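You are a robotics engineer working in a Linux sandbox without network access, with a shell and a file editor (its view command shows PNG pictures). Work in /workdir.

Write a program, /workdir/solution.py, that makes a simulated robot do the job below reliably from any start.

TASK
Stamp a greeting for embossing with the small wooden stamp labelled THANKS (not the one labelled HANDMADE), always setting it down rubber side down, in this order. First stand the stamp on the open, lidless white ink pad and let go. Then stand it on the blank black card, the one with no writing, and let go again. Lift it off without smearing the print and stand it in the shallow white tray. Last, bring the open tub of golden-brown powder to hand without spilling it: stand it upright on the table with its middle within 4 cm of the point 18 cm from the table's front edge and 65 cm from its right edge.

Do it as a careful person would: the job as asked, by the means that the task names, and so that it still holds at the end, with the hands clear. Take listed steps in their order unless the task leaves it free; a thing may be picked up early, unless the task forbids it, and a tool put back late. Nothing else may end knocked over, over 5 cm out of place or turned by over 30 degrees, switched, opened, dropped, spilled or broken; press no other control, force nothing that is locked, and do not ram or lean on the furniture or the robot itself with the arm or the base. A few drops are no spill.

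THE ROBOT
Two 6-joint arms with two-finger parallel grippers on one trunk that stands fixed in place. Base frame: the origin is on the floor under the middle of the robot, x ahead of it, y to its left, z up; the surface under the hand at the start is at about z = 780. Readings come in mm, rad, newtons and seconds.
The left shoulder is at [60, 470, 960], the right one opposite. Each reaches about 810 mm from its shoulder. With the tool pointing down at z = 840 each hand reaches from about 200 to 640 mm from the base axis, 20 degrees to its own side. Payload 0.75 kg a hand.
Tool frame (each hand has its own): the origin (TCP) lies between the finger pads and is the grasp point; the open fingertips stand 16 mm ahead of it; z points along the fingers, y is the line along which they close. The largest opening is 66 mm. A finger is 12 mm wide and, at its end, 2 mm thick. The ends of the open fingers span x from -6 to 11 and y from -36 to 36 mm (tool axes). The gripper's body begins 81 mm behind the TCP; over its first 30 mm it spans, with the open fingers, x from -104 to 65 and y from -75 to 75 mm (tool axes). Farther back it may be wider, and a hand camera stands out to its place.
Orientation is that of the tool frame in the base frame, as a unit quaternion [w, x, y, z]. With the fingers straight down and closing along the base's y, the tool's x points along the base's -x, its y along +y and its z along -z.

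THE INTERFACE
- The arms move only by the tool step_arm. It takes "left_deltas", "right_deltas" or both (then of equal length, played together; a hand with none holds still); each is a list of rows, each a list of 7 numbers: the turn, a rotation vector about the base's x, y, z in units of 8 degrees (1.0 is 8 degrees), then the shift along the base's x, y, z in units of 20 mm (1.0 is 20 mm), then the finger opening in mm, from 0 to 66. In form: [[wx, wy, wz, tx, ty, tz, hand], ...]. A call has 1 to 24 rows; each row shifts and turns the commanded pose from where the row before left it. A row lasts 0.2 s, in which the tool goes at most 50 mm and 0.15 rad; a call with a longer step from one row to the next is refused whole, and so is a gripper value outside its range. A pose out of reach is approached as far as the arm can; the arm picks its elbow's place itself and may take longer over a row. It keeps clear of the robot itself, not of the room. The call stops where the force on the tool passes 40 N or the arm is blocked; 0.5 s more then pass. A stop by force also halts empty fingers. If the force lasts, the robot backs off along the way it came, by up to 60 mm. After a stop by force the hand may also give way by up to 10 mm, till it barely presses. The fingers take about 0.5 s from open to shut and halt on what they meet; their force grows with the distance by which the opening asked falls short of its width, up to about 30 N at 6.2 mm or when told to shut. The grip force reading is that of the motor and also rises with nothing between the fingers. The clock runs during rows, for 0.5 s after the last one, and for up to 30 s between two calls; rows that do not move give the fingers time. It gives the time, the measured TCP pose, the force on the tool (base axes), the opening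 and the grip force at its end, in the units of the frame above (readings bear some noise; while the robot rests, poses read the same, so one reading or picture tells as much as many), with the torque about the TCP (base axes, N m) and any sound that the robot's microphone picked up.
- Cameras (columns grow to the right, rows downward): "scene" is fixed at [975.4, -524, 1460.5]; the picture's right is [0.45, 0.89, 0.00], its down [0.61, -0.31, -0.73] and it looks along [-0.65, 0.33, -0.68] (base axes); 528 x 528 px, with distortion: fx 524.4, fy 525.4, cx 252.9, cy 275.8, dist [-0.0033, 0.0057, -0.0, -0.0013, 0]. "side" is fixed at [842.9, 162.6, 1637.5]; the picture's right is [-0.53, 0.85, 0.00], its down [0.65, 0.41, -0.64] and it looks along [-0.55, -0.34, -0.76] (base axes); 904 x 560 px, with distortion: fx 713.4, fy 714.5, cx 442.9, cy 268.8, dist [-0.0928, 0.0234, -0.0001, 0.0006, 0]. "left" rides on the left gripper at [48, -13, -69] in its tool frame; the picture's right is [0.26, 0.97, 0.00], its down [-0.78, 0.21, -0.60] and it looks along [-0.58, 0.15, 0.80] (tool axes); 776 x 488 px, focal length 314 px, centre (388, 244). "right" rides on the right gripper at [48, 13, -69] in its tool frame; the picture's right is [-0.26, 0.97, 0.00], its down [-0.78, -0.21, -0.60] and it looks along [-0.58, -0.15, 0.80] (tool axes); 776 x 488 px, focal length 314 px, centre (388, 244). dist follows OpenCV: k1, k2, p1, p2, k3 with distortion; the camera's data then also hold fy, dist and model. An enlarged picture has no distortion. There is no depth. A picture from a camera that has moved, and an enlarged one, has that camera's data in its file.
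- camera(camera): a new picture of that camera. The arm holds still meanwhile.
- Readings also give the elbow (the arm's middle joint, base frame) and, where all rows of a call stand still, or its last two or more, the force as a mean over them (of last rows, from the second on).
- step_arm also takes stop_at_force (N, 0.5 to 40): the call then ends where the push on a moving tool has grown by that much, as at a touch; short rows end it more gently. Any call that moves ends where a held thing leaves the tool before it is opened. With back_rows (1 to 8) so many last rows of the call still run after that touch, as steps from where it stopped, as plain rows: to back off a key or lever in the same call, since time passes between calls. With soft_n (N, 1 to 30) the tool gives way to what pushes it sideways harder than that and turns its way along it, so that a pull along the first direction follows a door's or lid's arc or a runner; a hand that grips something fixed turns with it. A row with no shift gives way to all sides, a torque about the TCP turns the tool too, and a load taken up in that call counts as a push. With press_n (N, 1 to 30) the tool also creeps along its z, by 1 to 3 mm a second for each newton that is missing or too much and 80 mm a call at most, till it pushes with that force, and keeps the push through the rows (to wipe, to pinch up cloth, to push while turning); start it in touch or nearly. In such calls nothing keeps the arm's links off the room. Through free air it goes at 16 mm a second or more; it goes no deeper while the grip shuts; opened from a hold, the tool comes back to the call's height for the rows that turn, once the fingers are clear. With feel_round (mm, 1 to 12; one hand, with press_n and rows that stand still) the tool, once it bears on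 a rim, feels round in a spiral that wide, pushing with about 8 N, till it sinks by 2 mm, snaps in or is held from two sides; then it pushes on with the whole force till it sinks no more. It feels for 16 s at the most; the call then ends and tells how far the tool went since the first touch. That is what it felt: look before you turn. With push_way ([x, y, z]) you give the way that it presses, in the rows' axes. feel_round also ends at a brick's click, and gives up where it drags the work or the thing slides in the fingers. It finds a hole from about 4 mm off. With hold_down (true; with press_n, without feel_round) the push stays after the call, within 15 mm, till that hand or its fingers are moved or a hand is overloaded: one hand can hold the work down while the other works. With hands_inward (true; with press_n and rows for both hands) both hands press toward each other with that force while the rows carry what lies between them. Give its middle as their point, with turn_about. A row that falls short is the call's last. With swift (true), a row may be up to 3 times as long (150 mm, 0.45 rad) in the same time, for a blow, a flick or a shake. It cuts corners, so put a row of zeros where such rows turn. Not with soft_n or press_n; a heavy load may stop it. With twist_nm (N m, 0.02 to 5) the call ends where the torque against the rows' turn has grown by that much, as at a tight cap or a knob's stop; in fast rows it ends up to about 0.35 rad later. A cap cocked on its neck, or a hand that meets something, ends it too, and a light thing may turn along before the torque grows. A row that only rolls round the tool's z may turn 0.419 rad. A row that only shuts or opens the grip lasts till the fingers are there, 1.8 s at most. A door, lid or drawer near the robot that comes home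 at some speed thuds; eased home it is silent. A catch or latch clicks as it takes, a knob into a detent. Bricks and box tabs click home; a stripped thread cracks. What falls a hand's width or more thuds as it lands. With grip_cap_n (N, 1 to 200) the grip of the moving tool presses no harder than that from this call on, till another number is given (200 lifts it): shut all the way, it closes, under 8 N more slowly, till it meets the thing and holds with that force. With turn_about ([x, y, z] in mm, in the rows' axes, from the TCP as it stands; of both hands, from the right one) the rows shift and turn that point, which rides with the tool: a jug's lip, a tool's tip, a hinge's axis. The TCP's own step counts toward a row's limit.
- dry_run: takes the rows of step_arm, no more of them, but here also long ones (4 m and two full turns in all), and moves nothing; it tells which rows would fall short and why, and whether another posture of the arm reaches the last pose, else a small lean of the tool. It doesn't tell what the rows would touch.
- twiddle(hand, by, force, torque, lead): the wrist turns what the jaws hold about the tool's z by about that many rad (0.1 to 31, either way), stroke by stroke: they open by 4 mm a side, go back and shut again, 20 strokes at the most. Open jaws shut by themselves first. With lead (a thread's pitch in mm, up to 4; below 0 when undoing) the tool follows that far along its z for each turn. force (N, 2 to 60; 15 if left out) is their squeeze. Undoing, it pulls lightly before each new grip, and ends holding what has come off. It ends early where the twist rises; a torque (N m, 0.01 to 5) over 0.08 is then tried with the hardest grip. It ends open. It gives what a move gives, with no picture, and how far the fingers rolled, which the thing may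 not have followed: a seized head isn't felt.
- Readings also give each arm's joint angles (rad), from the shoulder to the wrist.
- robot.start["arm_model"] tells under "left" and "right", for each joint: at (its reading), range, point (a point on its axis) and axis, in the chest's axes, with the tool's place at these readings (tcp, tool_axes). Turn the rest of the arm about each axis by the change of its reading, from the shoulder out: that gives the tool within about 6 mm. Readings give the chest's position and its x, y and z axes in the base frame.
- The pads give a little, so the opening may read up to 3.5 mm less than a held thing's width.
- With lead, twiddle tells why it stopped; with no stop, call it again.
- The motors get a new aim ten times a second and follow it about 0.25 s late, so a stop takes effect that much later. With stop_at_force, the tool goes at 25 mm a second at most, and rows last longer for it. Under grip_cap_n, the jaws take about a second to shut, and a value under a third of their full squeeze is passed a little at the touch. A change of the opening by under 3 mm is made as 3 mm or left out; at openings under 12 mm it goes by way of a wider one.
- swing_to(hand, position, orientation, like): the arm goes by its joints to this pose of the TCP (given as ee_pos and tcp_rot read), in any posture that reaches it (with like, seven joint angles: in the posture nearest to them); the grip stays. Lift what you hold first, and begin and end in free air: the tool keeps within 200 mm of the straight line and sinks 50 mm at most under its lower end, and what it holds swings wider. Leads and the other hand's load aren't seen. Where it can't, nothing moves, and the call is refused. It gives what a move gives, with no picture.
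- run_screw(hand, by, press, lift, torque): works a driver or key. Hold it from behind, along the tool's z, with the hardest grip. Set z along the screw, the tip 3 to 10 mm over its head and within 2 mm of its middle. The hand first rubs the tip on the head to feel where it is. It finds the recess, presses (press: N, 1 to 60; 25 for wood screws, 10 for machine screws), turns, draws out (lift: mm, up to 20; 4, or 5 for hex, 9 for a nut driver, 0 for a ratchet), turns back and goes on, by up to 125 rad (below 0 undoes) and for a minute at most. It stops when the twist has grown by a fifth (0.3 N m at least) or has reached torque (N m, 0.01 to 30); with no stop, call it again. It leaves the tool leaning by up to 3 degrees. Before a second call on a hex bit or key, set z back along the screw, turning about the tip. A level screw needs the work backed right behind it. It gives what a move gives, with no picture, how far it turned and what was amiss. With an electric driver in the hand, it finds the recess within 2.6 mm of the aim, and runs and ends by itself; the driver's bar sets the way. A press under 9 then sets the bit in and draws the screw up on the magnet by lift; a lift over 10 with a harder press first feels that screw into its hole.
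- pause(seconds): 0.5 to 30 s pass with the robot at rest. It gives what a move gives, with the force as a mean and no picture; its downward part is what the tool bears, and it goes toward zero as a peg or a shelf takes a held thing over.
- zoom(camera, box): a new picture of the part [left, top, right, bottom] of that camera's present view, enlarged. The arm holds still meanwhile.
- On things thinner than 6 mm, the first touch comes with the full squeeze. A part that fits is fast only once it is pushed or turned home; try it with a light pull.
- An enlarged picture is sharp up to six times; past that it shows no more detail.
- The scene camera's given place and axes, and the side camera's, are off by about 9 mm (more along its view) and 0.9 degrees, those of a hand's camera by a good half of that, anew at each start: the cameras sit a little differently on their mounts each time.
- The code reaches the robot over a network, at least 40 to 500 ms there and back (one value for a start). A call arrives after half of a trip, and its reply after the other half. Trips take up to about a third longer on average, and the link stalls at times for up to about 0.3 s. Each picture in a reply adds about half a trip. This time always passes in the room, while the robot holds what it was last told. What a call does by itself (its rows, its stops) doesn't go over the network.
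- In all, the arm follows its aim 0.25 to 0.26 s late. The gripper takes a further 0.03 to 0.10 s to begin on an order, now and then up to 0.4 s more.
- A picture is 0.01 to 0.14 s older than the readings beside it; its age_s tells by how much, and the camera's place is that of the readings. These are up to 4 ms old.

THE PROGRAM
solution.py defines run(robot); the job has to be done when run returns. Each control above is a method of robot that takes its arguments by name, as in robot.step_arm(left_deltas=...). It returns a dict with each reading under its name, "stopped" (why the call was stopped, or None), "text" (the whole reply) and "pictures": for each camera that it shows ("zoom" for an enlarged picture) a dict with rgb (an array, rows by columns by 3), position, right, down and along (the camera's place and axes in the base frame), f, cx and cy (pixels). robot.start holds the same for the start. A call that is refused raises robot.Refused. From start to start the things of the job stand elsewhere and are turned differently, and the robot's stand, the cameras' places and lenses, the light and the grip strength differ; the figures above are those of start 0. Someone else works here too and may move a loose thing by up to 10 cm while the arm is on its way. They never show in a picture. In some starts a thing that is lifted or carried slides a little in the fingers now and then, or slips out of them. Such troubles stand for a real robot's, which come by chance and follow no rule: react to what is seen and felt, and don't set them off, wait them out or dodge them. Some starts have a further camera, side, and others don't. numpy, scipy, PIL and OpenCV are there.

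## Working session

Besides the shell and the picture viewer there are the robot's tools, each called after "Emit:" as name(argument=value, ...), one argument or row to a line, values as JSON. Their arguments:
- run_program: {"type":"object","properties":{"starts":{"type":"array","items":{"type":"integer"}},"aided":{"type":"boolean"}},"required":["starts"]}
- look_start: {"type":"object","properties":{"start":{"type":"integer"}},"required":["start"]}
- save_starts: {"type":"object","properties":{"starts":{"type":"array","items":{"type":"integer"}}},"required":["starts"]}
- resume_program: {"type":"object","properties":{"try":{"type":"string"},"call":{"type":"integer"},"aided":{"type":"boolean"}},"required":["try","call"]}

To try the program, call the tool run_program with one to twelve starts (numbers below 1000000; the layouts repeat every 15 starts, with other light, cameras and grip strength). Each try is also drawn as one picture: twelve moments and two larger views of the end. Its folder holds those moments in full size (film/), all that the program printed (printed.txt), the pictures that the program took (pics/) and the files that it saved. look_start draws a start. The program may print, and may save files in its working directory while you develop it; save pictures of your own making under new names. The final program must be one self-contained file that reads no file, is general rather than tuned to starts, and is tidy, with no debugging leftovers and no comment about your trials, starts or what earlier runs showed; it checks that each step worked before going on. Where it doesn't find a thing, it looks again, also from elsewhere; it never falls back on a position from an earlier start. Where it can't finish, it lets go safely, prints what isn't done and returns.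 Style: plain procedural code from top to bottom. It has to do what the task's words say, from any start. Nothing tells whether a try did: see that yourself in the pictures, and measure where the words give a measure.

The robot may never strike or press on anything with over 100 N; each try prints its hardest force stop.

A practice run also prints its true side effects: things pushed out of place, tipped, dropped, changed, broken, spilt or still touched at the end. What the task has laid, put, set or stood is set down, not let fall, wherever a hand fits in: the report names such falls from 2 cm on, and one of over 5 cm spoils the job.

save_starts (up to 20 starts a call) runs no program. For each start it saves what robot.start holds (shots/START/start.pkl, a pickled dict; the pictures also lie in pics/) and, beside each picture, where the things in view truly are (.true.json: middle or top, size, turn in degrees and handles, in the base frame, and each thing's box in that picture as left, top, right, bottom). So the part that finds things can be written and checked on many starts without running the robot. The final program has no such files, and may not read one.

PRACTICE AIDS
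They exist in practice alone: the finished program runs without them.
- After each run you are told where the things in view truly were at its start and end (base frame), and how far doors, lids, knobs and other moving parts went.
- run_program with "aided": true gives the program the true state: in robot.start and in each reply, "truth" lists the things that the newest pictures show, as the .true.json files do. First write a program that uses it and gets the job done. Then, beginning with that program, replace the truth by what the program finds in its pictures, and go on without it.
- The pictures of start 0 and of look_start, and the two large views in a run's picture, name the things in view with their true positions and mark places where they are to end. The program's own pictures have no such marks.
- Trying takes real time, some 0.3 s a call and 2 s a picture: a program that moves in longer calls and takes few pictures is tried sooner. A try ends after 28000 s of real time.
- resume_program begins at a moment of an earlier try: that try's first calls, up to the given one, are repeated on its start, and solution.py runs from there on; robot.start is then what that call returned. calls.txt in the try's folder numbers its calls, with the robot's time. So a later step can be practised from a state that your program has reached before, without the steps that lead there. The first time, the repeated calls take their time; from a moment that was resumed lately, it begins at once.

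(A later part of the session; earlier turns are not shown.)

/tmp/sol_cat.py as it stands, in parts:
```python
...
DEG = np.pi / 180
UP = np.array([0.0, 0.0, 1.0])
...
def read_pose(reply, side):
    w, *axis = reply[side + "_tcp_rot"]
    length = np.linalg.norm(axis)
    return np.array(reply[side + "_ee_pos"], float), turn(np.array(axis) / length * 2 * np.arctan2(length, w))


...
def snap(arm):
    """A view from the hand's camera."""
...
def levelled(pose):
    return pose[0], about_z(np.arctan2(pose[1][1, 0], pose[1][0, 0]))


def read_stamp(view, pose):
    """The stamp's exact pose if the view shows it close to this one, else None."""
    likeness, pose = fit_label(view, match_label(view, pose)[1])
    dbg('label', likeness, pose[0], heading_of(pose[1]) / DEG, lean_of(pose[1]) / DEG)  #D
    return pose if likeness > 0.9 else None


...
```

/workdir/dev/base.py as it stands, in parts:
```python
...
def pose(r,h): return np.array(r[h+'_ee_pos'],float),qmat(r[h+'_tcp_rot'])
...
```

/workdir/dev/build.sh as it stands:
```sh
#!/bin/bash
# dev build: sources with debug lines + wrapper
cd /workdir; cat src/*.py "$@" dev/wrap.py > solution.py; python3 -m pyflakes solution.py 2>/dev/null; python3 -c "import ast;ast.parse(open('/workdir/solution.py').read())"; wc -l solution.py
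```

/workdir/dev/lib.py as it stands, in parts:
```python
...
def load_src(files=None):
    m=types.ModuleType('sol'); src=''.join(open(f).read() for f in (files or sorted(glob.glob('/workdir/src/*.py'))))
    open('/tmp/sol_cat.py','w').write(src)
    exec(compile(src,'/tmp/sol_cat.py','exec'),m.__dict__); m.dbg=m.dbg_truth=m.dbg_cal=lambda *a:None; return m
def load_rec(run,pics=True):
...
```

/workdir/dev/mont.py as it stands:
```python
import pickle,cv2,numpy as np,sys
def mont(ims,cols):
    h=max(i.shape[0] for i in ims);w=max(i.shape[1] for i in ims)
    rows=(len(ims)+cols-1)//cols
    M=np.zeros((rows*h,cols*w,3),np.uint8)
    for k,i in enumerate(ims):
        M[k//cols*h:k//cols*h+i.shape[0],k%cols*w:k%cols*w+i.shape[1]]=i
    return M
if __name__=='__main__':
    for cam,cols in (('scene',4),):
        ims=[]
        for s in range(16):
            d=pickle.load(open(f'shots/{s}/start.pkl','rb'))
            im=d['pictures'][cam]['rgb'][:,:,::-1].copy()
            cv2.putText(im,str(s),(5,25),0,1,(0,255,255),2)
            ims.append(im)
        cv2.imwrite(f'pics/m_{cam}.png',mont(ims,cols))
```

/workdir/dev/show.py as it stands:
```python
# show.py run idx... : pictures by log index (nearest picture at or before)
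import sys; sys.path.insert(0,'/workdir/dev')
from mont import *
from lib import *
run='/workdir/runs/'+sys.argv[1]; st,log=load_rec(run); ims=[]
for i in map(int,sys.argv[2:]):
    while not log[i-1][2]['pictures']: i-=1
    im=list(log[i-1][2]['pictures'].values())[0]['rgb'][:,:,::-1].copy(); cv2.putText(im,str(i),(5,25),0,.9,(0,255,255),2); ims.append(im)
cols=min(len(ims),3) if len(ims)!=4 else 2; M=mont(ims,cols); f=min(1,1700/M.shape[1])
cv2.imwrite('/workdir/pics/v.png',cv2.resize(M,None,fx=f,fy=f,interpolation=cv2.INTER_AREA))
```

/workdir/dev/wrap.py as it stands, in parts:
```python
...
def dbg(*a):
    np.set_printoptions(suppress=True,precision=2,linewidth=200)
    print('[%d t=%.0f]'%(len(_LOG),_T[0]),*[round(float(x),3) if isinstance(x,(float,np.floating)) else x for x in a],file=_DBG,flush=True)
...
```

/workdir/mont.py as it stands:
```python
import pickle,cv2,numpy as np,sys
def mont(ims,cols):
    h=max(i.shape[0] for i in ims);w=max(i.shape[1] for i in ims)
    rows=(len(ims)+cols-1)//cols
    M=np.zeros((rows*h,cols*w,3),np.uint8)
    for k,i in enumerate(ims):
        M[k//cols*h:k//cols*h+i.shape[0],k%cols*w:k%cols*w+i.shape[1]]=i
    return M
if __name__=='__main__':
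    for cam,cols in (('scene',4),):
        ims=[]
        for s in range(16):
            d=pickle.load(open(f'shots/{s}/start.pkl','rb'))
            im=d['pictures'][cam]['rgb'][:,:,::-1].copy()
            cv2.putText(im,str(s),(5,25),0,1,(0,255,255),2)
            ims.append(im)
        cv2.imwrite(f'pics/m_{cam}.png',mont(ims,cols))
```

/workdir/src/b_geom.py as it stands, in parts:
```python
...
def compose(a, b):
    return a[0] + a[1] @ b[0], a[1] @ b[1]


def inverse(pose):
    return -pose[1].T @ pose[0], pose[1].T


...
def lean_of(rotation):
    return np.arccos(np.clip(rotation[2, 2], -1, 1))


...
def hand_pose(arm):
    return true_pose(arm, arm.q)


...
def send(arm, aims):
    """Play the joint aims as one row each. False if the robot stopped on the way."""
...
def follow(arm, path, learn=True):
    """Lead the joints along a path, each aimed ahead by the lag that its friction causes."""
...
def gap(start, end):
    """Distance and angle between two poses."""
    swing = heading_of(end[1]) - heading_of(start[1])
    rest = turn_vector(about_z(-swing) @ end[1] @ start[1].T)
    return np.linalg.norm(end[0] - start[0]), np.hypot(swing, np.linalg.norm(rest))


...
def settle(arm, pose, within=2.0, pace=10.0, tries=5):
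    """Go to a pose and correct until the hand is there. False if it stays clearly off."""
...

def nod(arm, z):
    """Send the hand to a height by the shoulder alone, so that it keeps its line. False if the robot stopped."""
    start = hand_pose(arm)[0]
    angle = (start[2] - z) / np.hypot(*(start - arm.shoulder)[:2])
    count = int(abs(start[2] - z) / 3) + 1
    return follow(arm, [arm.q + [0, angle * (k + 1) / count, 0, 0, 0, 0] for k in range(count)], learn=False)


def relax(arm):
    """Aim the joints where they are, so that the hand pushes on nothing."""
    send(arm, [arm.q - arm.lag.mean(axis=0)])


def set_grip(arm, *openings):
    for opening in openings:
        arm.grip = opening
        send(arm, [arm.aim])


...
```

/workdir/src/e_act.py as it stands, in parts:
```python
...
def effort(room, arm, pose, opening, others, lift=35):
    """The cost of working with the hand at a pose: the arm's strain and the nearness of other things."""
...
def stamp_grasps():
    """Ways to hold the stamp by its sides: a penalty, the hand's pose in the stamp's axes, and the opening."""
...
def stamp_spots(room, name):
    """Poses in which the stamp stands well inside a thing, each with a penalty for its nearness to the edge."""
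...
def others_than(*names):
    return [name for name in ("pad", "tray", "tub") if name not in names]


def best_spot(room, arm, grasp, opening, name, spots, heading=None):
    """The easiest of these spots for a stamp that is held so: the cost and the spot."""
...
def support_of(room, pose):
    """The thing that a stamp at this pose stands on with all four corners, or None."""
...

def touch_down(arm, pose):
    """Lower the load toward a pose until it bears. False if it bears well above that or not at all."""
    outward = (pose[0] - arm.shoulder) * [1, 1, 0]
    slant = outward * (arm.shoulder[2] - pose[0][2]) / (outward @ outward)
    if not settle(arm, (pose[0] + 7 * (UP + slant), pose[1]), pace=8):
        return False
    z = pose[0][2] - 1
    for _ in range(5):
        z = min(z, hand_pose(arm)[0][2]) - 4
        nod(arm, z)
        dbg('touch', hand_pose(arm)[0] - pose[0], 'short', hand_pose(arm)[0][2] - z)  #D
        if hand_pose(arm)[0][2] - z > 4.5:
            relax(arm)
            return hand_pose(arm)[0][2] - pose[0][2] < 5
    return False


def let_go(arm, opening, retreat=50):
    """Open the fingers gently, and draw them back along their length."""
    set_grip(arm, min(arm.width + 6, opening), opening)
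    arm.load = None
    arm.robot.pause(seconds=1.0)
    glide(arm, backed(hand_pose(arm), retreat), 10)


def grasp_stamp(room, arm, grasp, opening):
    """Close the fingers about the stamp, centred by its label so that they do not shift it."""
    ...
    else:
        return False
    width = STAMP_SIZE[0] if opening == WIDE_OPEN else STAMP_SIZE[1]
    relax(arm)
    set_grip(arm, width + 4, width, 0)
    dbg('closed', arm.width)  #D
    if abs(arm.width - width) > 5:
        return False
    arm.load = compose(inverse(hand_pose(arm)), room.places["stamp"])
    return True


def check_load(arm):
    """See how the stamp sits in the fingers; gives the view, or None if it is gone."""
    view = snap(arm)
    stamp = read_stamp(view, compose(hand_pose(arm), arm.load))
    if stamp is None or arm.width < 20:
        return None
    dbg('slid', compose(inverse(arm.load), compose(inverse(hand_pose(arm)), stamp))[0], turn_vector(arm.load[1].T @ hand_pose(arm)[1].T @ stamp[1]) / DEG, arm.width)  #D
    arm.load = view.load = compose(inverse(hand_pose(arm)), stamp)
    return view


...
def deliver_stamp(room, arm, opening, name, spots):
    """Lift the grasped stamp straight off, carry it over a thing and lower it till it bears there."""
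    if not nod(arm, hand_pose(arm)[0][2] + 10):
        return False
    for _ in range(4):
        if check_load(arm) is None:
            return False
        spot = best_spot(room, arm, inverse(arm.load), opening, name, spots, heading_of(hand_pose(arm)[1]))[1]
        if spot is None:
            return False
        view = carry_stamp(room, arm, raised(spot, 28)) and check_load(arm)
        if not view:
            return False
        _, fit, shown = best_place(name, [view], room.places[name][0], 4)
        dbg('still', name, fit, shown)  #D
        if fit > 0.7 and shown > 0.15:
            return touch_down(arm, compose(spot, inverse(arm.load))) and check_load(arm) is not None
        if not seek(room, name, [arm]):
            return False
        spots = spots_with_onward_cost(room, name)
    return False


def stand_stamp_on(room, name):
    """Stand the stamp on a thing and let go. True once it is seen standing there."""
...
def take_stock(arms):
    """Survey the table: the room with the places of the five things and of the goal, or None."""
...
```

```bash
cd /workdir && python3 dev/show.py 009_start0 102 107 112 116 120 132; grep -n -A14 "still card" runs/009_start4/dbg.txt | cut -c1-180
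```

```text
43:[94 t=181] still card 0.99 0.384
44-[96 t=186] touch [ 0.1  -0.36 -0.65] short 4.354
45-[97 t=187] touch [ 0.2  -0.36 -0.75] short 8.252
46-[99 t=188] label 0.99 [445.85 -67.02 806.34] -76.011 0.738
47-[99 t=188] slid [-0.33  0.09  0.45] [ 0.03  0.43 -0.04] 26.7
48-[99 t=188] # delivered True TRUE [450.0, -70.0, 793.0] -77.0 1
49-[104 t=195] label 0.994 [446.03 -67.26 805.85] -74.607 1.169
50-[104 t=195] # released TRUE [450.0, -70.0, 794.0] -75.0 0
51-[108 t=202] find card 0.997 0.591 [446.  -66.  780.4] 94.5
52-[108 t=202] plan tray 2.194 ('left', np.float64(-74.61389261732145), np.float64(33.0), 50.0)
53-[113 t=214] label 0.955 [446.14 -68.34 806.53] -75.338 1.116
54-[113 t=214] centre [-6.98  4.69 57.86] 0.185
55-[115 t=217] label 0.949 [446.22 -67.59 806.93] -75.399 1.144
56-[115 t=217] centre [ 0.12  0.19 21.11] 0.086
57-[117 t=219] label 0.919 [446.19 -67.7  807.42] -75.477 0.868
```

View /workdir/pics/v.png

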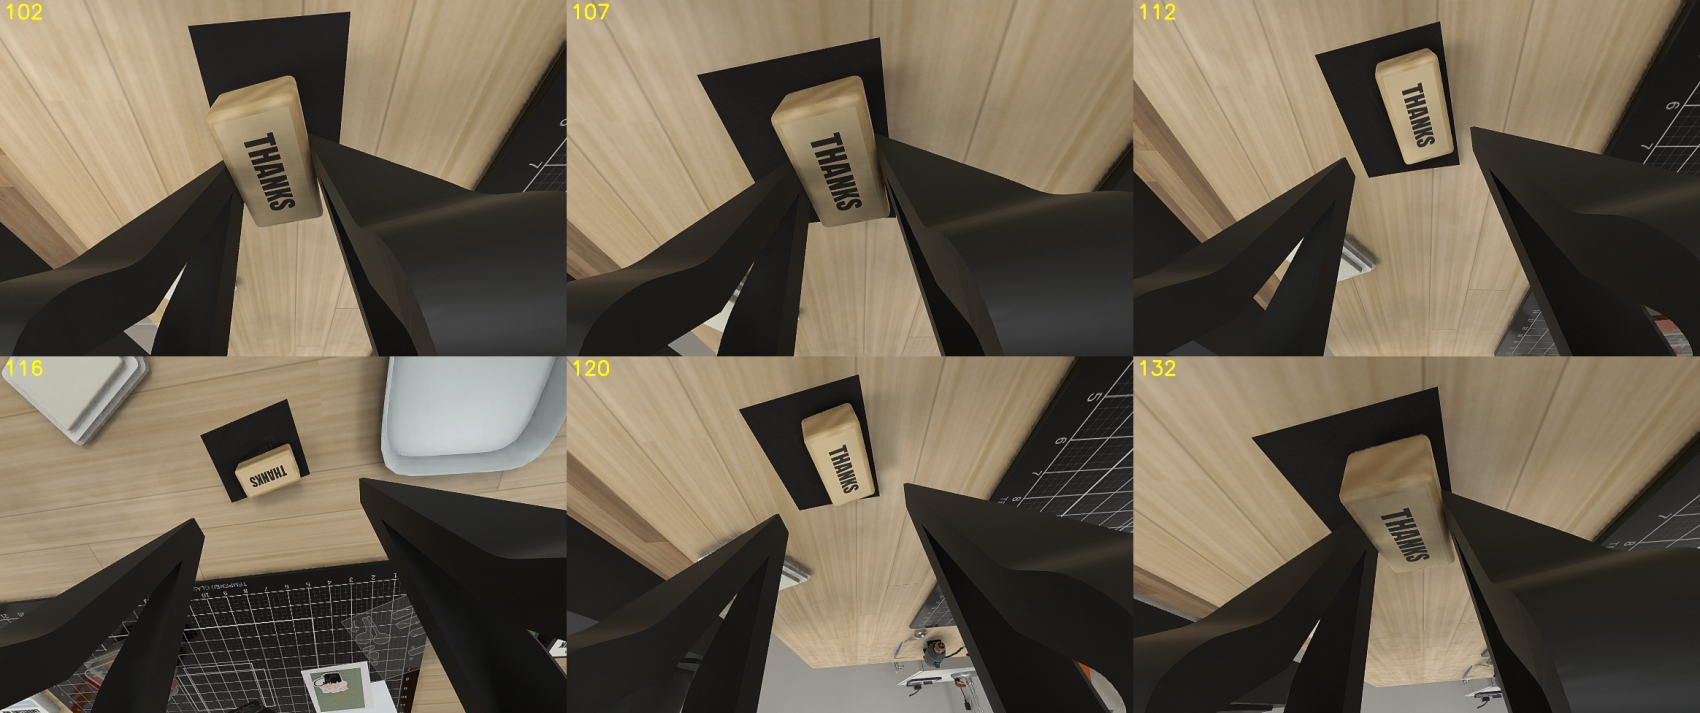

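```bash
cd /workdir; sed -n 43,85p runs/009_start4/dbg.txt | cut -c1-170; cd dev; cat > tr.py <<'EOF'
# tr.py run from to : per call hand pose and true stamp / card
import sys; from lib import *
S=load_src()
st,log=load_rec('/workdir/runs/'+sys.argv[1],pics=False)
names=sys.argv[4:] or ['thanks wood stamp','blank black card']
for i in range(int(sys.argv[2]),min(int(sys.argv[3]),len(log)+1)):
    n,k,r=log[i-1]
    T={t['name']:t for t in r.get('truth') or []}
    tr=' '.join('%s%s y%s t%s'%(nm.split()[-1],[int(x) for x in T[nm]['centre']],T[nm].get('yaw',''),T[nm].get('tilt','')) for nm in names if nm in T)
    if n=='step_arm':
        side='left' if 'left_deltas' in k else 'right'; rows=np.array(k[side+'_deltas'])
        p=S.read_pose(r,side)
        print(i,'%.0f'%r['time'],side[0],len(rows),'cmd',(rows[:,3:6].sum(0)*20).round(),'g',rows[-1,6].round(1),'pos',p[0],'w',r[side+'_gripper_width'],'Fz',r[side+'_wrist_force'][2],tr)
    else: print(i,n,tr)
EOF
python3 tr.py 009_start4 94 135
```

```text
[94 t=181] still card 0.99 0.384
[96 t=186] touch [ 0.1  -0.36 -0.65] short 4.354
[97 t=187] touch [ 0.2  -0.36 -0.75] short 8.252
[99 t=188] label 0.99 [445.85 -67.02 806.34] -76.011 0.738
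[99 t=188] slid [-0.33  0.09  0.45] [ 0.03  0.43 -0.04] 26.7
[99 t=188] # delivered True TRUE [450.0, -70.0, 793.0] -77.0 1
[104 t=195] label 0.994 [446.03 -67.26 805.85] -74.607 1.169
[104 t=195] # released TRUE [450.0, -70.0, 794.0] -75.0 0
[108 t=202] find card 0.997 0.591 [446.  -66.  780.4] 94.5
[108 t=202] plan tray 2.194 ('left', np.float64(-74.61389261732145), np.float64(33.0), 50.0)
[113 t=214] label 0.955 [446.14 -68.34 806.53] -75.338 1.116
[113 t=214] centre [-6.98  4.69 57.86] 0.185
[115 t=217] label 0.949 [446.22 -67.59 806.93] -75.399 1.144
[115 t=217] centre [ 0.12  0.19 21.11] 0.086
[117 t=219] label 0.919 [446.19 -67.7  807.42] -75.477 0.868
[117 t=219] centre [-4.21  0.89 -1.04] 0.103
[119 t=221] label 0.929 [446.12 -67.92 807.33] -75.364 0.87
[119 t=221] centre [-1.31  0.09  0.19] 0.096
[123 t=226] closed 27.0
[123 t=226] # grasped TRUE [450.0, -71.0, 794.0] -76.0 0
[123 t=228] MOVED blank black card [449.0, -70.0, 780.0] None [439.0, -72.0, 780.0] None
[125 t=228] label 0.913 [446.52 -67.49 808.26] -75.506 0.565
[125 t=228] slid [ 0.14 -0.23 -0.06] [-0.43 -0.56 -0.2 ] 27.0
[131 t=238] label 0.922 [459.32 166.3  837.21] -81.899 0.894
[131 t=238] slid [ 0.92  0.1  -1.61] [ 0.19  0.3  -0.21] 26.7
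[131 t=238] still tray 0.991 0.294
[134 t=244] touch [0.28 0.8  0.41] short 5.405
[136 t=245] label 0.924 [460.37 165.36 809.75] -81.358 0.613
[136 t=245] slid [ 0.13  0.02 -0.05] [-0.15 -0.16 -0.03] 26.7
[136 t=245] # delivered True TRUE [466.0, 163.0, 797.0] -81.0 1
[141 t=252] label 0.963 [460.4  165.7  808.38] -81.314 1.194
[141 t=252] # released TRUE [466.0, 164.0, 797.0] -81.0 0
[145 t=258] find tray 0.986 0.778 [458. 164. 801.] 68.5
[148 t=266] find tub 0.95 1.0 [ 694. -332.  822.] 61.0
[148 t=266] rim 0.547 [ 686.5 -330.   827. ]
[148 t=266] plan tub 1.1 ('right', (-1, 0, -1, 0.3490658503988659, 0.08726646259971647), array([ 0.,  0., 42.]), np.float64(45.99999999999999))
[151 t=271] rim 0.435 [ 686.5 -330.   827. ]
[153 t=274] rim 0.342 [ 686.5 -330.   827. ]
[157 t=281] pinched 7.8
[158 t=281] # pinched TRUE [689.0, -335.0, 807.0] 150.0 0 62.0 96.0
[158 t=283] MOVED champagne powder tub [689.0, -335.0, 807.0] 150.0 [686.0, -337.0, 817.0] 150.0
[160 t=283] # tub stop TRUE [686.0, -337.0, 817.0] 150.0 1 62.0 96.0
[160 t=286] MOVED champagne powder tub [686.0, -337.0, 817.0] 150.0 [661.0, -339.0, 807.0] 148.0
94 camera stamp[451, -71, 819] y-76.0 t1 card[450, -70, 780] y t
95 183 r 5 cmd [  0.   0. -21.] g 0.0 pos [453.2 -72.5 817. ] w 26.7 Fz 4.4 stamp[452, -69, 801] y-77.0 t1 card[450, -70, 780] y t
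96 186 r 7 cmd [ -3.  -3. -13.] g 0.0 pos [451.6 -73.9 809.1] w 26.7 Fz 8.4 stamp[451, -71, 793] y-77.0 t1 card[450, -70, 780] y t
97 187 r 5 cmd [-0. -0. -1.] g 0.0 pos [451.7 -73.9 809. ] w 27.0 Fz 11.1 stamp[451, -71, 793] y-77.0 t1 card[450, -70, 780] y t
98 188 r 1 cmd [ 3.  5. 18.] g 0.0 pos [451.1 -73.  808.8] w 26.7 Fz 0.6 stamp[450, -70, 793] y-77.0 t1 card[450, -70, 780] y t
99 camera stamp[450, -70, 793] y-77.0 t1 card[450, -70, 780] y t
100 190 r 1 cmd [0. 0. 0.] g 32.7 pos [451.1 -72.9 809.1] w 32.7 Fz -1.7 stamp[450, -70, 794] y-75.0 t0 card[450, -69, 780] y t
101 191 r 1 cmd [0. 0. 0.] g 50.0 pos [451.1 -73.  809.3] w 49.7 Fz -1.0 stamp[450, -70, 794] y-75.0 t0 card[450, -69, 780] y t
102 pause stamp[450, -70, 794] y-75.0 t0 card[450, -69, 780] y t
103 195 r 7 cmd [ 1.  2. 62.] g 50.0 pos [451.6 -72.2 854.9] w 49.7 Fz -7.7 stamp[450, -70, 794] y-75.0 t0 card[450, -69, 780] y t
104 camera stamp[450, -70, 794] y-75.0 t0 card[450, -69, 780] y t
105 197 r 3 cmd [-0. -0. 24.] g 50.0 pos [452.4 -71.1 880. ] w 49.7 Fz -8.1 stamp[450, -70, 794] y-75.0 t0 card[450, -69, 780] y t
106 201 r 15 cmd [-62.   4.  37.] g 50.0 pos [394.1 -66.  924.1] w 49.7 Fz 1.6 stamp[450, -70, 794] y-75.0 t0 card[450, -69, 780] y t
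107 202 r 1 cmd [0. 0. 0.] g 66.0 pos [393.4 -65.5 924.4] w 65.9 Fz -2.6 stamp[450, -70, 794] y-75.0 t0 card[450, -69, 780] y t
108 camera stamp[450, -70, 794] y-75.0 t0 card[450, -69, 780] y t
109 207 r 17 cmd [ -64. -416.   88.] g 66.0 pos [ 328.9 -479.4 1025. ] w 65.9 Fz -8.2 stamp[450, -70, 794] y-75.0 t0 card[450, -69, 780] y t
110 212 l 19 cmd [ 105. -453. -144.] g 66.0 pos [437.  -35.3 882. ] w 65.9 Fz -0.9 stamp[450, -70, 794] y-75.0 t0 card[450, -69, 780] y t
111 213 l 3 cmd [  2.   5. -26.] g 66.0 pos [438.9 -34.8 861.9] w 65.9 Fz 6.1 stamp[450, -70, 794] y-75.0 t0 card[450, -69, 780] y t
112 214 l 1 cmd [0. 0. 0.] g 50.0 pos [438.6 -34.2 860.7] w 50.0 Fz 4.7 stamp[450, -70, 794] y-75.0 t0 card[450, -69, 780] y t
113 camera stamp[450, -70, 794] y-75.0 t0 card[450, -69, 780] y t
114 217 l 6 cmd [  9. -26. -23.] g 50.0 pos [449.  -57.5 834.1] w 50.0 Fz 4.2 stamp[450, -70, 794] y-75.0 t0 card[450, -69, 780] y t
115 camera stamp[450, -70, 794] y-75.0 t0 card[450, -69, 780] y t
116 219 l 5 cmd [  3. -11. -18.] g 50.0 pos [450.7 -66.  813.5] w 50.0 Fz 3.7 stamp[450, -70, 794] y-75.0 t0 card[450, -69, 780] y t
117 camera stamp[450, -70, 794] y-75.0 t0 card[450, -69, 780] y t
118 221 l 3 cmd [ 1. -1.  3.] g 50.0 pos [451.7 -67.5 816.2] w 50.0 Fz 3.9 stamp[450, -70, 794] y-75.0 t0 card[450, -69, 780] y t
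119 camera stamp[450, -70, 794] y-75.0 t0 card[450, -69, 780] y t
120 223 l 1 cmd [1. 1. 6.] g 50.0 pos [452.  -68.  816.7] w 50.0 Fz 1.5 stamp[450, -70, 794] y-75.0 t0 card[450, -69, 780] y t
121 224 l 1 cmd [0. 0. 0.] g 32.0 pos [451.6 -67.1 815.5] w 32.1 Fz -0.1 stamp[450, -70, 794] y-75.0 t0 card[450, -69, 780] y t
122 225 l 1 cmd [0. 0. 0.] g 28.0 pos [451.3 -67.4 815.6] w 28.1 Fz 1.0 stamp[451, -70, 794] y-76.0 t0 card[450, -69, 780] y t
123 226 l 1 cmd [0. 0. 0.] g 0.0 pos [451.2 -67.8 815.5] w 27.0 Fz 1.2 stamp[450, -71, 794] y-76.0 t0 card[449, -70, 780] y t
124 228 l 6 cmd [ 2. -3. 17.] g 0.0 pos [452.  -67.3 816.1] w 27.0 Fz -6.1 stamp[451, -70, 794] y-76.0 t0 card[439, -72, 780] y t
125 camera stamp[451, -70, 794] y-76.0 t0 card[439, -72, 780] y t
126 230 l 4 cmd [-1.  0. 30.] g 0.0 pos [450.7 -66.  838.7] w 27.0 Fz -8.1 stamp[450, -69, 816] y-75.0 t1 card[439, -72, 780] y t
127 232 l 7 cmd [  6.  84. -12.] g 0.0 pos [456.   12.7 839. ] w 26.7 Fz -5.7 stamp[453, 9, 816] y-77.0 t2 card[439, -72, 780] y t
128 235 l 7 cmd [ 8. 80.  2.] g 0.0 pos [465.1  91.2 846.9] w 26.7 Fz -5.9 stamp[461, 85, 826] y-79.0 t2 card[439, -72, 780] y t
129 237 l 7 cmd [ 3. 80. -2.] g 0.0 pos [468.6 170.1 848.2] w 26.7 Fz -6.5 stamp[464, 163, 829] y-82.0 t2 card[439, -72, 780] y t
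130 238 l 3 cmd [ -2.   3. -22.] g 0.0 pos [469.2 171.  844. ] w 26.7 Fz 5.2 stamp[464, 164, 825] y-82.0 t2 card[439, -72, 780] y t
131 camera stamp[464, 164, 825] y-82.0 t2 card[439, -72, 780] y t
132 241 l 5 cmd [  2.  -1. -21.] g 0.0 pos [470.8 171.1 821.7] w 26.7 Fz 4.1 stamp[466, 163, 803] y-82.0 t2 card[439, -72, 780] y t
133 242 l 3 cmd [ 0. -1. -0.] g 0.0 pos [471.9 170.  821.8] w 26.7 Fz 5.1 stamp[467, 162, 803] y-81.0 t1 card[439, -72, 780] y t
134 244 l 6 cmd [ -3.   2. -11.] g 0.0 pos [470.8 171.1 815.7] w 26.7 Fz 7.4 stamp[465, 163, 797] y-81.0 t1 card[439, -72, 780] y t
```

```bash
cd /workdir && python3 - <<'EOF'
p='src/b_geom.py'; s=open(p).read()
old=s[s.index('def nod('):s.index('def relax(')]
new='''def shoulder_turn(arm, drop):
    """The change of the joints that lowers the hand by the shoulder alone, so that it keeps its line."""
    return np.array([0, drop / np.hypot(*(hand_pose(arm)[0] - arm.shoulder)[:2]), 0, 0, 0, 0])


def nod(arm, z):
    """Send the hand to a height by the shoulder alone. False if the robot stopped."""
    drop = hand_pose(arm)[0][2] - z
    count = int(abs(drop) / 3) + 1
    return follow(arm, [arm.q + shoulder_turn(arm, drop * (k + 1) / count) for k in range(count)], learn=False)


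'''
s=s.replace(old,new); open(p,'w').write(s)

p='src/e_act.py'; s=open(p).read()
old=s[s.index('def touch_down('):s.index('def let_go(')]
new='''def poise(arm, pose, height):
    """Go to the place above a pose from which the shoulder alone lowers the hand onto it."""
    outward = (pose[0] - arm.shoulder) * [1, 1, 0]
    slant = outward * (arm.shoulder[2] - pose[0][2]) / (outward @ outward)
    return settle(arm, (pose[0] + height * (UP + slant), pose[1]), pace=8)


def touch_down(arm, pose):
    """Lower the load toward a pose until it bears. False if it bears well above that or not at all."""
    if not poise(arm, pose, 7):
        return False
    z = pose[0][2] - 1
    for _ in range(5):
        z = min(z, hand_pose(arm)[0][2]) - 4
        nod(arm, z)
        dbg('touch', hand_pose(arm)[0] - pose[0], 'short', hand_pose(arm)[0][2] - z)  #D
        if hand_pose(arm)[0][2] - z > 4.5:
            relax(arm)
            return hand_pose(arm)[0][2] - pose[0][2] < 5
    return False


def ease_down(arm, pose):
    """Lower the load in ever smaller steps until it is just at a pose, without pressing it on."""
    if not poise(arm, pose, 10):
        return False
    for _ in range(10):
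        rest = hand_pose(arm)[0][2] - pose[0][2]
        dbg('ease', hand_pose(arm)[0] - pose[0], gap(hand_pose(arm), pose)[1] / DEG)  #D
        if rest < 2.0 or not send(arm, [arm.aim + shoulder_turn(arm, 0.7 * (rest - 1))] * 2):
            break
    return hand_pose(arm)[0][2] - pose[0][2] < 4


def shut_and_lift(arm):
    """Shut the fingers and lift in the same move, so that the gripped stamp does not rub on what it stood on."""
    lifted = arm.q + shoulder_turn(arm, -22) - np.where(np.arange(6) == 1, arm.lag[1], arm.lag.mean(axis=0))
    arm.grip = 0
    return send(arm, [arm.aim, lifted, lifted, lifted])


'''
s=s.replace(old,new)
old=s[s.index("    relax(arm)\n    set_grip(arm, width + 4"):s.index("def check_load")]
new='''    arm.load = compose(inverse(hand_pose(arm)), room.places["stamp"])
    lifted = shut_and_lift(arm)
    dbg('closed', arm.width)  #D
    return lifted and abs(arm.width - width) < 5


'''
s=s.replace(old,new)
s=s.replace('''    if not nod(arm, hand_pose(arm)[0][2] + 10):
        return False
    for _ in range(4):''','''    for _ in range(4):''')
s=s.replace('''            return touch_down(arm, compose(spot, inverse(arm.load))) and check_load(arm) is not None''',
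'''            return (ease_down if name == "card" else touch_down)(arm, compose(spot, inverse(arm.load)))''')
s=s.replace('''    set_grip(arm, min(arm.width + 6, opening), opening)
    arm.load = None
    arm.robot.pause(seconds=1.0)
''','''    arm.grip, arm.load = min(arm.width + 8, opening), None
    relax(arm)
    set_grip(arm, opening)
''')
open(p,'w').write(s)
EOF
cat > dev/x_card.py <<'EOF'

def do_job(arms):
    room = take_stock(arms)
    stand_stamp_on(room, 'pad')
    rng = np.random.default_rng(1)
    for cyc in range(7):
        spots = stamp_spots(room, 'card'); opts = []
        for arm in arms:
            for pen, grasp, opening in stamp_grasps():
                c = pen + effort(room, arm, compose(room.places['stamp'], grasp), opening, others_than(support_of(room, room.places['stamp'])))
                if c < 5 and opening < 60:
                    c += best_spot(room, arm, grasp, opening, 'card', spots)[0]
                    if c < 6: opts.append((c, arm, grasp, opening))
        c, arm, grasp, opening = opts[rng.integers(len(opts))]
        dbg('CYCLE', cyc, arm.side, 180 - lean_of(grasp[1]) / DEG, c)
        if grasp_stamp(room, arm, grasp, opening):
            dbg('delivered', deliver_stamp(room, arm, opening, 'card', spots))
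            room.places["stamp"] = levelled(compose(hand_pose(arm), arm.load))
        let_go(arm, opening)
        st = read_stamp(snap(arm), room.places['stamp'])
        if st is not None: room.places['stamp'] = levelled(st)
    return 'experiment'
EOF
cat > dev/cardlog.py <<'EOF'
# calls in which the card moved, or in which the grip changed near the card
import sys; from lib import *
S=load_src()
for run in sys.argv[1:]:
    st,log=load_rec('/workdir/runs/'+run,pics=False); T={t['name']:t for t in st['truth']}; print(run); w={}
    def cs(T):
        c=T['blank black card']; k=[k for k in c if 'corner' in k][0]; return np.array(c[k]),np.array(T['thanks wood stamp']['centre']),T['thanks wood stamp']['yaw'],T['thanks wood stamp']['tilt']
    last=None
    for i,(n,k,r) in enumerate(log,1):
        for t in r.get('truth') or []: T[t['name']]=t
        if 'blank black card' not in T or 'thanks wood stamp' not in T: continue
        now=cs(T); ev=''
        for s in('left','right'):
            if s+'_gripper_width' in r:
                x=r[s+'_gripper_width']
                if s in w and (x<27.8)!=(w[s]<27.8): ev=s[0]+(' shut' if x<27.8 else ' open')
                w[s]=x
        if last is not None:
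            d=now[0]-last[0]
            if (ev and np.linalg.norm(now[0].mean(0)[:2]-now[1][:2])<30) or np.abs(d).max()>0.5: print(' ',i,ev,'card',d.mean(0)[:2],'max',np.abs(d).max(),'stamp',last[1],now[1]-last[1],now[2]-last[2],'tilt',last[3],now[3])
        last=now
EOF
dev/build.sh dev/x_card.py
```

```text
1278 solution.py
```

Emit:
run_program(
  starts=[0,4],
  aided=true,
)

```text
start 0: the program ran to its end; ended at 330 s after 256 calls; force stops 0; side effects: harm booked: smeared (blank black card, law emboss: 0.0 to 0.799); picture: runs/010_start0/film.png
truly, at the start (base frame, mm): thanks wood stamp middle [398.0, -374.0, 793.0], turned -87.0 degrees; clear ink pad middle [306.0, -257.0, 787.0], turned -61.0 degrees; blank black card middle [400.0, -120.0, 780.0], its own corners [[365.0, -81.0, 780.0], [369.0, -163.0, 780.0], [435.0, -159.0, 780.0], [431.0, -77.0, 780.0]], 100% lying open; powder catch tray middle [332.0, 49.0, 791.0], turned -5.0 degrees; champagne powder tub middle [648.0, -350.0, 807.0], turned -72.0 degrees; table front strip top [375.0, -250.0, 780.0], turned -90.0 degrees; thank you stamp middle [600.0, 19.0, 788.0], turned -90.0 degrees; left clip middle [632.0, -302.0, 822.0], turned to 62.0 degrees (shut 0.0, open 95.0); right clip middle [665.0, -400.0, 816.0], turned to 96.0 degrees (shut 0.0, open 95.0); love stamp middle [618.0, 27.0, 788.0], turned -90.0 degrees; dandelion seed stamp middle [618.0, -44.0, 788.0], turned -90.0 degrees; powder spoon middle [550.0, -635.0, 787.0], turned 82.0 degrees; big dandelion stamp middle [629.0, -31.0, 788.0], turned -90.0 degrees; second dandelion stamp middle [630.0, -12.0, 788.0], turned -90.0 degrees; clear stamp sheet middle [658.0, 17.0, 786.0], turned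 -66.0 degrees; blank cream card middle [565.0, 250.0, 780.0], its own corners [[535.0, 297.0, 780.0], [529.0, 207.0, 780.0], [595.0, 203.0, 780.0], [601.0, 292.0, 780.0]], 100% lying open
truly, at the end (base frame, mm): thanks wood stamp middle [400.0, -120.0, 794.0], turned -98.0 degrees; clear ink pad middle [306.0, -257.0, 787.0], turned -61.0 degrees; blank black card middle [408.0, -119.0, 780.0], its own corners [[372.0, -80.0, 780.0], [377.0, -162.0, 780.0], [443.0, -158.0, 780.0], [438.0, -77.0, 780.0]], 100% lying open; powder catch tray middle [332.0, 49.0, 791.0], turned -5.0 degrees; champagne powder tub middle [648.0, -350.0, 807.0], turned -72.0 degrees; table front strip top [375.0, -250.0, 780.0], turned -90.0 degrees; kraft gift tag middle [560.0, 365.0, 780.0], its own corners [[535.0, 391.0, 780.0], [540.0, 321.0, 780.0], [586.0, 325.0, 780.0], [581.0, 394.0, 780.0]], 100% lying open; powder spoon middle [550.0, -635.0, 787.0], turned 82.0 degrees; blank cream card middle [565.0, 250.0, 780.0], its own corners [[535.0, 297.0, 780.0], [529.0, 207.0, 780.0], [595.0, 203.0, 780.0], [601.0, 292.0, 780.0]], 100% lying open; right clip middle [665.0, -400.0, 816.0], turned to 96.0 degrees (shut 0.0, open 95.0); left clip middle [632.0, -302.0, 822.0], turned to 62.0 degrees (shut 0.0, open 95.0); heat tool switch middle [625.0, -754.0, 835.0], slid to 0.0 (shut 0.0, open 8.0)
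truly, parts that move: left clip turns from 0 (shut) to 95 (open) degrees: 62 at the start, 62 to 62 on the way, 62 at the end; right clip turns from 0 (shut) to 95 (open) degrees: 96 at the start, 96 to 96 on the way, 96 at the end; heat tool switch slides from 0 (shut) to 8 (open) mm: 0 at the start, 0 to 0 on the way, 0 at the end
Not done: experiment.

start 4: the program ran to its end; ended at 289 s after 184 calls; force stops 0; side effects: harm booked: smeared (blank black card, law emboss: 0.0 to 0.819); thanks wood stamp was dropped, not set down; thanks wood stamp was let fall 12 cm into its place; picture: runs/010_start4/film.png
truly, at the start (base frame, mm): thanks wood stamp middle [489.0, -222.0, 793.0], turned -13.0 degrees; clear ink pad middle [340.0, -116.0, 787.0], turned 66.0 degrees; blank black card middle [450.0, -70.0, 780.0], its own corners [[415.0, -31.0, 780.0], [419.0, -113.0, 780.0], [485.0, -109.0, 780.0], [481.0, -27.0, 780.0]], 100% lying open; powder catch tray middle [465.0, 160.0, 791.0], turned 68.0 degrees; champagne powder tub middle [689.0, -335.0, 807.0], turned 151.0 degrees; table front strip top [425.0, -200.0, 780.0], turned -90.0 degrees; right clip middle [643.0, -309.0, 816.0], turned to 96.0 degrees (shut 0.0, open 95.0); thank you stamp middle [650.0, 69.0, 788.0], turned -90.0 degrees; left clip middle [733.0, -360.0, 822.0], turned to 62.0 degrees (shut 0.0, open 95.0); powder spoon middle [600.0, -585.0, 787.0], turned 82.0 degrees; love stamp middle [668.0, 77.0, 788.0], turned -90.0 degrees; big dandelion stamp middle [679.0, 19.0, 788.0], turned -90.0 degrees; second dandelion stamp middle [680.0, 38.0, 788.0], turned -90.0 degrees; clear stamp sheet middle [708.0, 67.0, 786.0], turned -66.0 degrees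; wish stamp middle [726.0, 101.0, 788.0], turned -90.0 degrees; blank cream card middle [615.0, 300.0, 780.0], its own corners [[585.0, 347.0, 780.0], [579.0, 257.0, 780.0], [645.0, 253.0, 780.0], [651.0, 343.0, 780.0]], 100% lying open
truly, at the end (base frame, mm): thanks wood stamp middle [519.0, 11.0, 793.0], turned 38.0 degrees; clear ink pad middle [340.0, -116.0, 787.0], turned 66.0 degrees; blank black card middle [491.0, -63.0, 780.0], its own corners [[450.0, -30.0, 780.0], [468.0, -110.0, 780.0], [533.0, -96.0, 780.0], [515.0, -16.0, 780.0]], 100% lying open; powder catch tray middle [465.0, 160.0, 791.0], turned 68.0 degrees; champagne powder tub middle [689.0, -335.0, 807.0], turned 151.0 degrees; table front strip top [425.0, -200.0, 780.0], turned -90.0 degrees; powder spoon middle [600.0, -585.0, 787.0], turned 82.0 degrees; kraft gift tag middle [610.0, 415.0, 780.0], its own corners [[585.0, 441.0, 780.0], [590.0, 371.0, 780.0], [636.0, 375.0, 780.0], [631.0, 445.0, 780.0]], 100% lying open; white gift tag middle [610.0, 525.0, 780.0], its own corners [[590.0, 555.0, 780.0], [583.0, 485.0, 780.0], [629.0, 481.0, 780.0], [635.0, 551.0, 780.0]], 100% lying open; blank cream card middle [615.0, 300.0, 780.0], its own corners [[585.0, 347.0, 780.0], [579.0, 257.0, 780.0], [645.0, 253.0, 780.0], [651.0, 343.0, 780.0]], 100% lying open; right clip middle [643.0, -309.0, 816.0], turned to 96.0 degrees (shut 0.0, open 95.0)
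truly, parts that move: right clip turns from 0 (shut) to 95 (open) degrees: 96 at the start, 96 to 96 on the way, 96 at the end; left clip turns from 0 (shut) to 95 (open) degrees: 62 at the start, 62 to 62 on the way, 62 at the end; heat tool switch slides from 0 (shut) to 8 (open) mm: 0 at the start, 0 to 0 on the way, 0 at the end
Not done: experiment.
```

```bash
cd /workdir/dev && python3 cardlog.py 010_start0 010_start4; grep -h -E "CYCLE|ease|MOVED|STOP|SOUND|closed|delivered|still|find" ../runs/010_start4/dbg.txt | tail -n +6 | cut -c1-150
```

```text
010_start0
  92 r open card [0. 0.] max 0.0 stamp [ 402. -117.  794.] [0. 0. 0.] 0.0 tilt 0 0
  106 r shut card [0. 0.] max 0.0 stamp [ 402. -117.  794.] [ 3.  6. 19.] 0.0 tilt 0 2
  117 r open card [-0.25 -0.5 ] max 1.0 stamp [ 401. -117.  794.] [-1. -1.  0.] 0.0 tilt 1 0
  132 r shut card [ 4.75 -0.5 ] max 6.0 stamp [ 400. -118.  794.] [ 6.  6. 23.] 0.0 tilt 0 3
  140 r open card [-0.5  0. ] max 1.0 stamp [ 402. -120.  795.] [ 0.  0. -1.] 0.0 tilt 1 0
  155 r shut card [0. 0.] max 0.0 stamp [ 402. -120.  794.] [ 5.  4. 22.] -1.0 tilt 0 3
  167 r open card [0.25 0.  ] max 1.0 stamp [ 398. -121.  794.] [0. 0. 0.] 0.0 tilt 1 0
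  186 r shut card [0. 0.] max 0.0 stamp [ 398. -121.  794.] [ 5.  2. 19.] 0.0 tilt 0 2
  194  card [-0.25  0.  ] max 1.0 stamp [ 401. -118.  795.] [-1.  0. -1.] 0.0 tilt 0 0
  195 r open card [-0.25  0.  ] max 1.0 stamp [ 400. -118.  794.] [ 0. -1.  0.] 1.0 tilt 0 0
  212 r shut card [ 0.   -0.25] max 1.0 stamp [ 400. -119.  794.] [ 4.  6. 20.] 0.0 tilt 0 2
  224  card [-0.25  0.  ] max 1.0 stamp [ 400. -117.  796.] [-1. -2. -2.] 0.0 tilt 1 1
  225 r open card [2.75 1.  ] max 3.0 stamp [ 399. -119.  794.] [0. 1. 0.] 0.0 tilt 1 0
  239 r shut card [1.75 0.75] max 2.0 stamp [ 399. -118.  794.] [ 7.  6. 24.] 0.0 tilt 0 3
  251 r open card [-0.5   0.25] max 1.0 stamp [ 401. -119.  795.] [-1. -1. -1.] -1.0 tilt 1 0
010_start4
  89  card [0.  0.5] max 1.0 stamp [451. -69. 800.] [-1. -1. -6.] 0.0 tilt 0 1
  90 r open card [ 0. -1.] max 1.0 stamp [450. -70. 794.] [ 0. -1.  0.] -1.0 tilt 1 0
  101 r shut card [0.5 0.5] max 1.0 stamp [450. -71. 794.] [ 5.  4. 23.] 0.0 tilt 0 2
  108 r open card [ 0.   -0.25] max 1.0 stamp [449. -70. 794.] [0. 0. 0.] 0.0 tilt 1 0
  109  card [0.   0.25] max 1.0 stamp [449. -70. 794.] [0. 0. 0.] 0.0 tilt 0 0
  119 r shut card [ 1.   -0.25] max 1.0 stamp [449. -70. 794.] [ 6.  4. 23.] 0.0 tilt 0 2
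  127  card [15.75  2.25] max 19.0 stamp [449. -69. 796.] [-1. -1. -2.] -1.0 tilt 0 1
  128 r open card [23.75  5.  ] max 29.0 stamp [448. -70. 794.] [ 0.  0. -1.] 1.0 tilt 1 1
  146 r shut card [-0.25  0.  ] max 1.0 stamp [448. -70. 793.] [ 4.  4. 18.] -1.0 tilt 1 3
  159 r open card [0.75 0.  ] max 1.0 stamp [473. -80. 912.] [  46.   91. -119.] 197.0 tilt 20 0
[54 t=113] closed 26.7
[60 t=123] still pad 0.982 0.355
[64 t=130] # delivered True TRUE [339.0, -117.0, 809.0] 66.0 2
[68 t=135] # released TRUE [338.0, -118.0, 808.0] 65.0 0
[71 t=138] find pad 0.883 0.665 [ 334. -116.  795.] 66.5
[71 t=138] CYCLE 0 right 8.0 0.355
[81 t=152] closed 26.7
[86 t=158] still card 0.995 0.372
[87 t=160] ease [0.98 2.09 9.84] 0.299
[88 t=161] ease [1.77 2.8  6.55] 0.271
[89 t=162] ease [0.38 1.29 0.24] 0.756
[89 t=162] delivered True
[93 t=167] CYCLE 1 right 22.0 1.18
[101 t=178] closed 26.7
[104 t=180] still card 0.988 0.429
[105 t=182] ease [ 0.91  2.84 10.08] 0.171
[106 t=183] ease [0.91 1.94 4.98] 0.338
[107 t=184] ease [-0.19  1.73  0.68] 0.655
[107 t=184] delivered True
[111 t=189] CYCLE 2 right 33.0 2.184
[119 t=200] closed 26.7
[122 t=202] still card 0.995 0.472
[123 t=204] ease [1.46 2.18 9.5 ] 0.184
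[124 t=205] ease [1.15 1.87 3.9 ] 0.276
[125 t=206] ease [0.95 2.37 3.3 ] 0.26
[126 t=208] ease [0.14 2.26 2.39] 0.459
[126 t=209] MOVED blank black card [452.0, -70.0, 780.0] None [467.0, -68.0, 780.0] None
[127 t=209] ease [-0.95  1.35  0.1 ] 0.973
[127 t=209] delivered True
[127 t=210] MOVED blank black card [467.0, -68.0, 780.0] None [491.0, -63.0, 780.0] None
[131 t=214] CYCLE 3 right 0.0 2.023
[146 t=238] closed 26.7
[150 t=242] still card 0.425 0.383
[153 t=248] find card 0.952 0.18 [484.  -60.  780.4] 101.5
[155 t=250] find card 0.258 0.416 [606.  -84.  780.4] 0.0
[155 t=250] find card 0.952 0.18 [484.  -60.  780.4] 101.5
[157 t=253] find card 0.995 0.611 [488.  -60.  780.4] 104.0
[158 t=253] delivered False
[159 t=256] SOUND ['heard: thud']
[162 t=260] CYCLE 4 right 8.0 5.166
[169 t=268] CYCLE 5 right 8.0 5.166
[176 t=276] CYCLE 6 right 33.0 2.313
```

```bash
cd /workdir/dev && grep -h -E "CYCLE|ease|centre|slid" ../runs/010_start0/dbg.txt | sed -n 12,200p | awk '/centre/{c=$0;next} /slid/{if(c){print c; print $0; c=""}; next} /ease/{e=$0;next} /CYCLE/{print e; print}' | cut -c1-120; python3 tr.py 010_start4 146 162; cd ..; python3 dev/show.py 010_start4 153 155 157 158
```

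```text
[82 t=129] centre [-1.38 -0.22  0.22] 0.021
[84 t=131] slid [ 0.45 -0.15 -0.03] [-0.41 -0.2   0.14] 26.9
[91 t=140] ease [1.63 3.43 1.14] 0.266
[95 t=145] CYCLE 1 right 0.0 1.523
[105 t=160] centre [-0.64 -0.13  0.7 ] 0.049
[107 t=162] slid [-0.02 -0.03  0.62] [ 0.12 -0.09  0.04] 26.9
[116 t=173] ease [1.35 3.52 0.58] 0.575
[120 t=178] CYCLE 2 right 22.0 0.976
[131 t=188] centre [ 0.93  0.47 -0.68] 0.065
[133 t=190] slid [-0.51  0.75  0.05] [0.37 0.27 0.12] 26.9
[139 t=196] ease [2.74 0.8  1.74] 0.633
[143 t=202] CYCLE 3 right 33.0 2.86
[154 t=211] centre [ 0.12 -0.47  0.83] 0.008
[156 t=213] slid [ 0.4  -0.29  0.03] [0.12 0.2  0.05] 26.9
[166 t=224] ease [-1.1  -0.08  0.84] 1.192
[170 t=229] CYCLE 4 right 0.0 0.416
[185 t=248] centre [ 1.85 -0.24 -0.5 ] 0.139
[187 t=249] slid [ 0.37 -0.15 -0.19] [-0.27 -0.76  0.08] 26.9
[194 t=258] ease [0.23 1.94 0.37] 0.821
[198 t=262] CYCLE 5 right 8.0 0.177
[211 t=273] centre [ 1.98  0.28 -1.1 ] 0.213
[213 t=275] slid [ 0.12 -0.65  0.12] [-0.19 -0.3   0.11] 26.9
[224 t=287] ease [-0.75  1.66  0.66] 1.246
[228 t=291] CYCLE 6 right 22.0 1.863
[238 t=306] centre [-0.12 -0.37 -0.46] 0.203
[240 t=308] slid [ 0.25 -0.13 -0.08] [-0.    0.25  0.06] 26.9
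146 238 r 4 cmd [ 5.  7. 42.] g 0.0 pos [451.7 -69.1 825.5] w 26.7 Fz -7.9 stamp[452, -66, 811] y83.0 t3 card[491, -63, 780] y t
147 camera stamp[452, -66, 811] y83.0 t3 card[491, -63, 780] y t
148 240 r 3 cmd [1. 1. 9.] g 0.0 pos [452.7 -68.1 834. ] w 26.7 Fz -8.7 stamp[454, -65, 820] y83.0 t3 card[491, -63, 780] y t
149 242 r 8 cmd [ -4.  -9. -22.] g 0.0 pos [450.8 -72.2 836. ] w 26.7 Fz -0.2 stamp[450, -69, 821] y103.0 t1 card[491, -63, 780] y t
150 camera stamp[450, -69, 821] y103.0 t1 card[491, -63, 780] y t
151 244 r 4 cmd [ 2.  3. 68.] g 0.0 pos [451.2 -72.2 879.9] w 26.7 Fz -8.3 stamp[451, -69, 865] y104.0 t1 card[491, -63, 780] y t
152 248 r 16 cmd [-30.   7.  51.] g 0.0 pos [426.  -63.5 936.1] w 26.7 Fz 1.9 stamp[426, -62, 921] y-174.0 t11 card[491, -63, 780] y t
153 camera stamp[426, -62, 921] y-174.0 t11 card[491, -63, 780] y t
154 250 r 4 cmd [-45.   6. -17.] g 0.0 pos [381.4 -58.6 937.9] w 26.7 Fz -2.5 stamp[379, -58, 923] y-168.0 t2 card[491, -63, 780] y t
155 camera stamp[379, -58, 923] y-168.0 t2 card[491, -63, 780] y t
156 253 r 6 cmd [ 92. -25.   9.] g 0.0 pos [470.6 -81.7 926.6] w 26.7 Fz -0.6 stamp[473, -80, 912] y-159.0 t20 card[491, -63, 780] y t
157 camera stamp[473, -80, 912] y-159.0 t20 card[491, -63, 780] y t
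158 camera stamp[473, -80, 912] y-159.0 t20 card[491, -63, 780] y t
159 256 r 1 cmd [ -1.   2. -10.] g 34.7 pos [470.4 -80.7 925.3] w 34.8 Fz 1.9 stamp[519, 11, 793] y38.0 t0 card[491, -63, 780] y t
160 258 r 1 cmd [0. 0. 0.] g 50.0 pos [470.3 -80.8 925.1] w 49.7 Fz 2.1 stamp[519, 11, 793] y38.0 t0 card[491, -63, 780] y t
161 260 r 7 cmd [-19.  -5.  57.] g 50.0 pos [454.  -85.  971.7] w 49.7 Fz -5.8 stamp[519, 11, 793] y38.0 t0 card[491, -63, 780] y t
```

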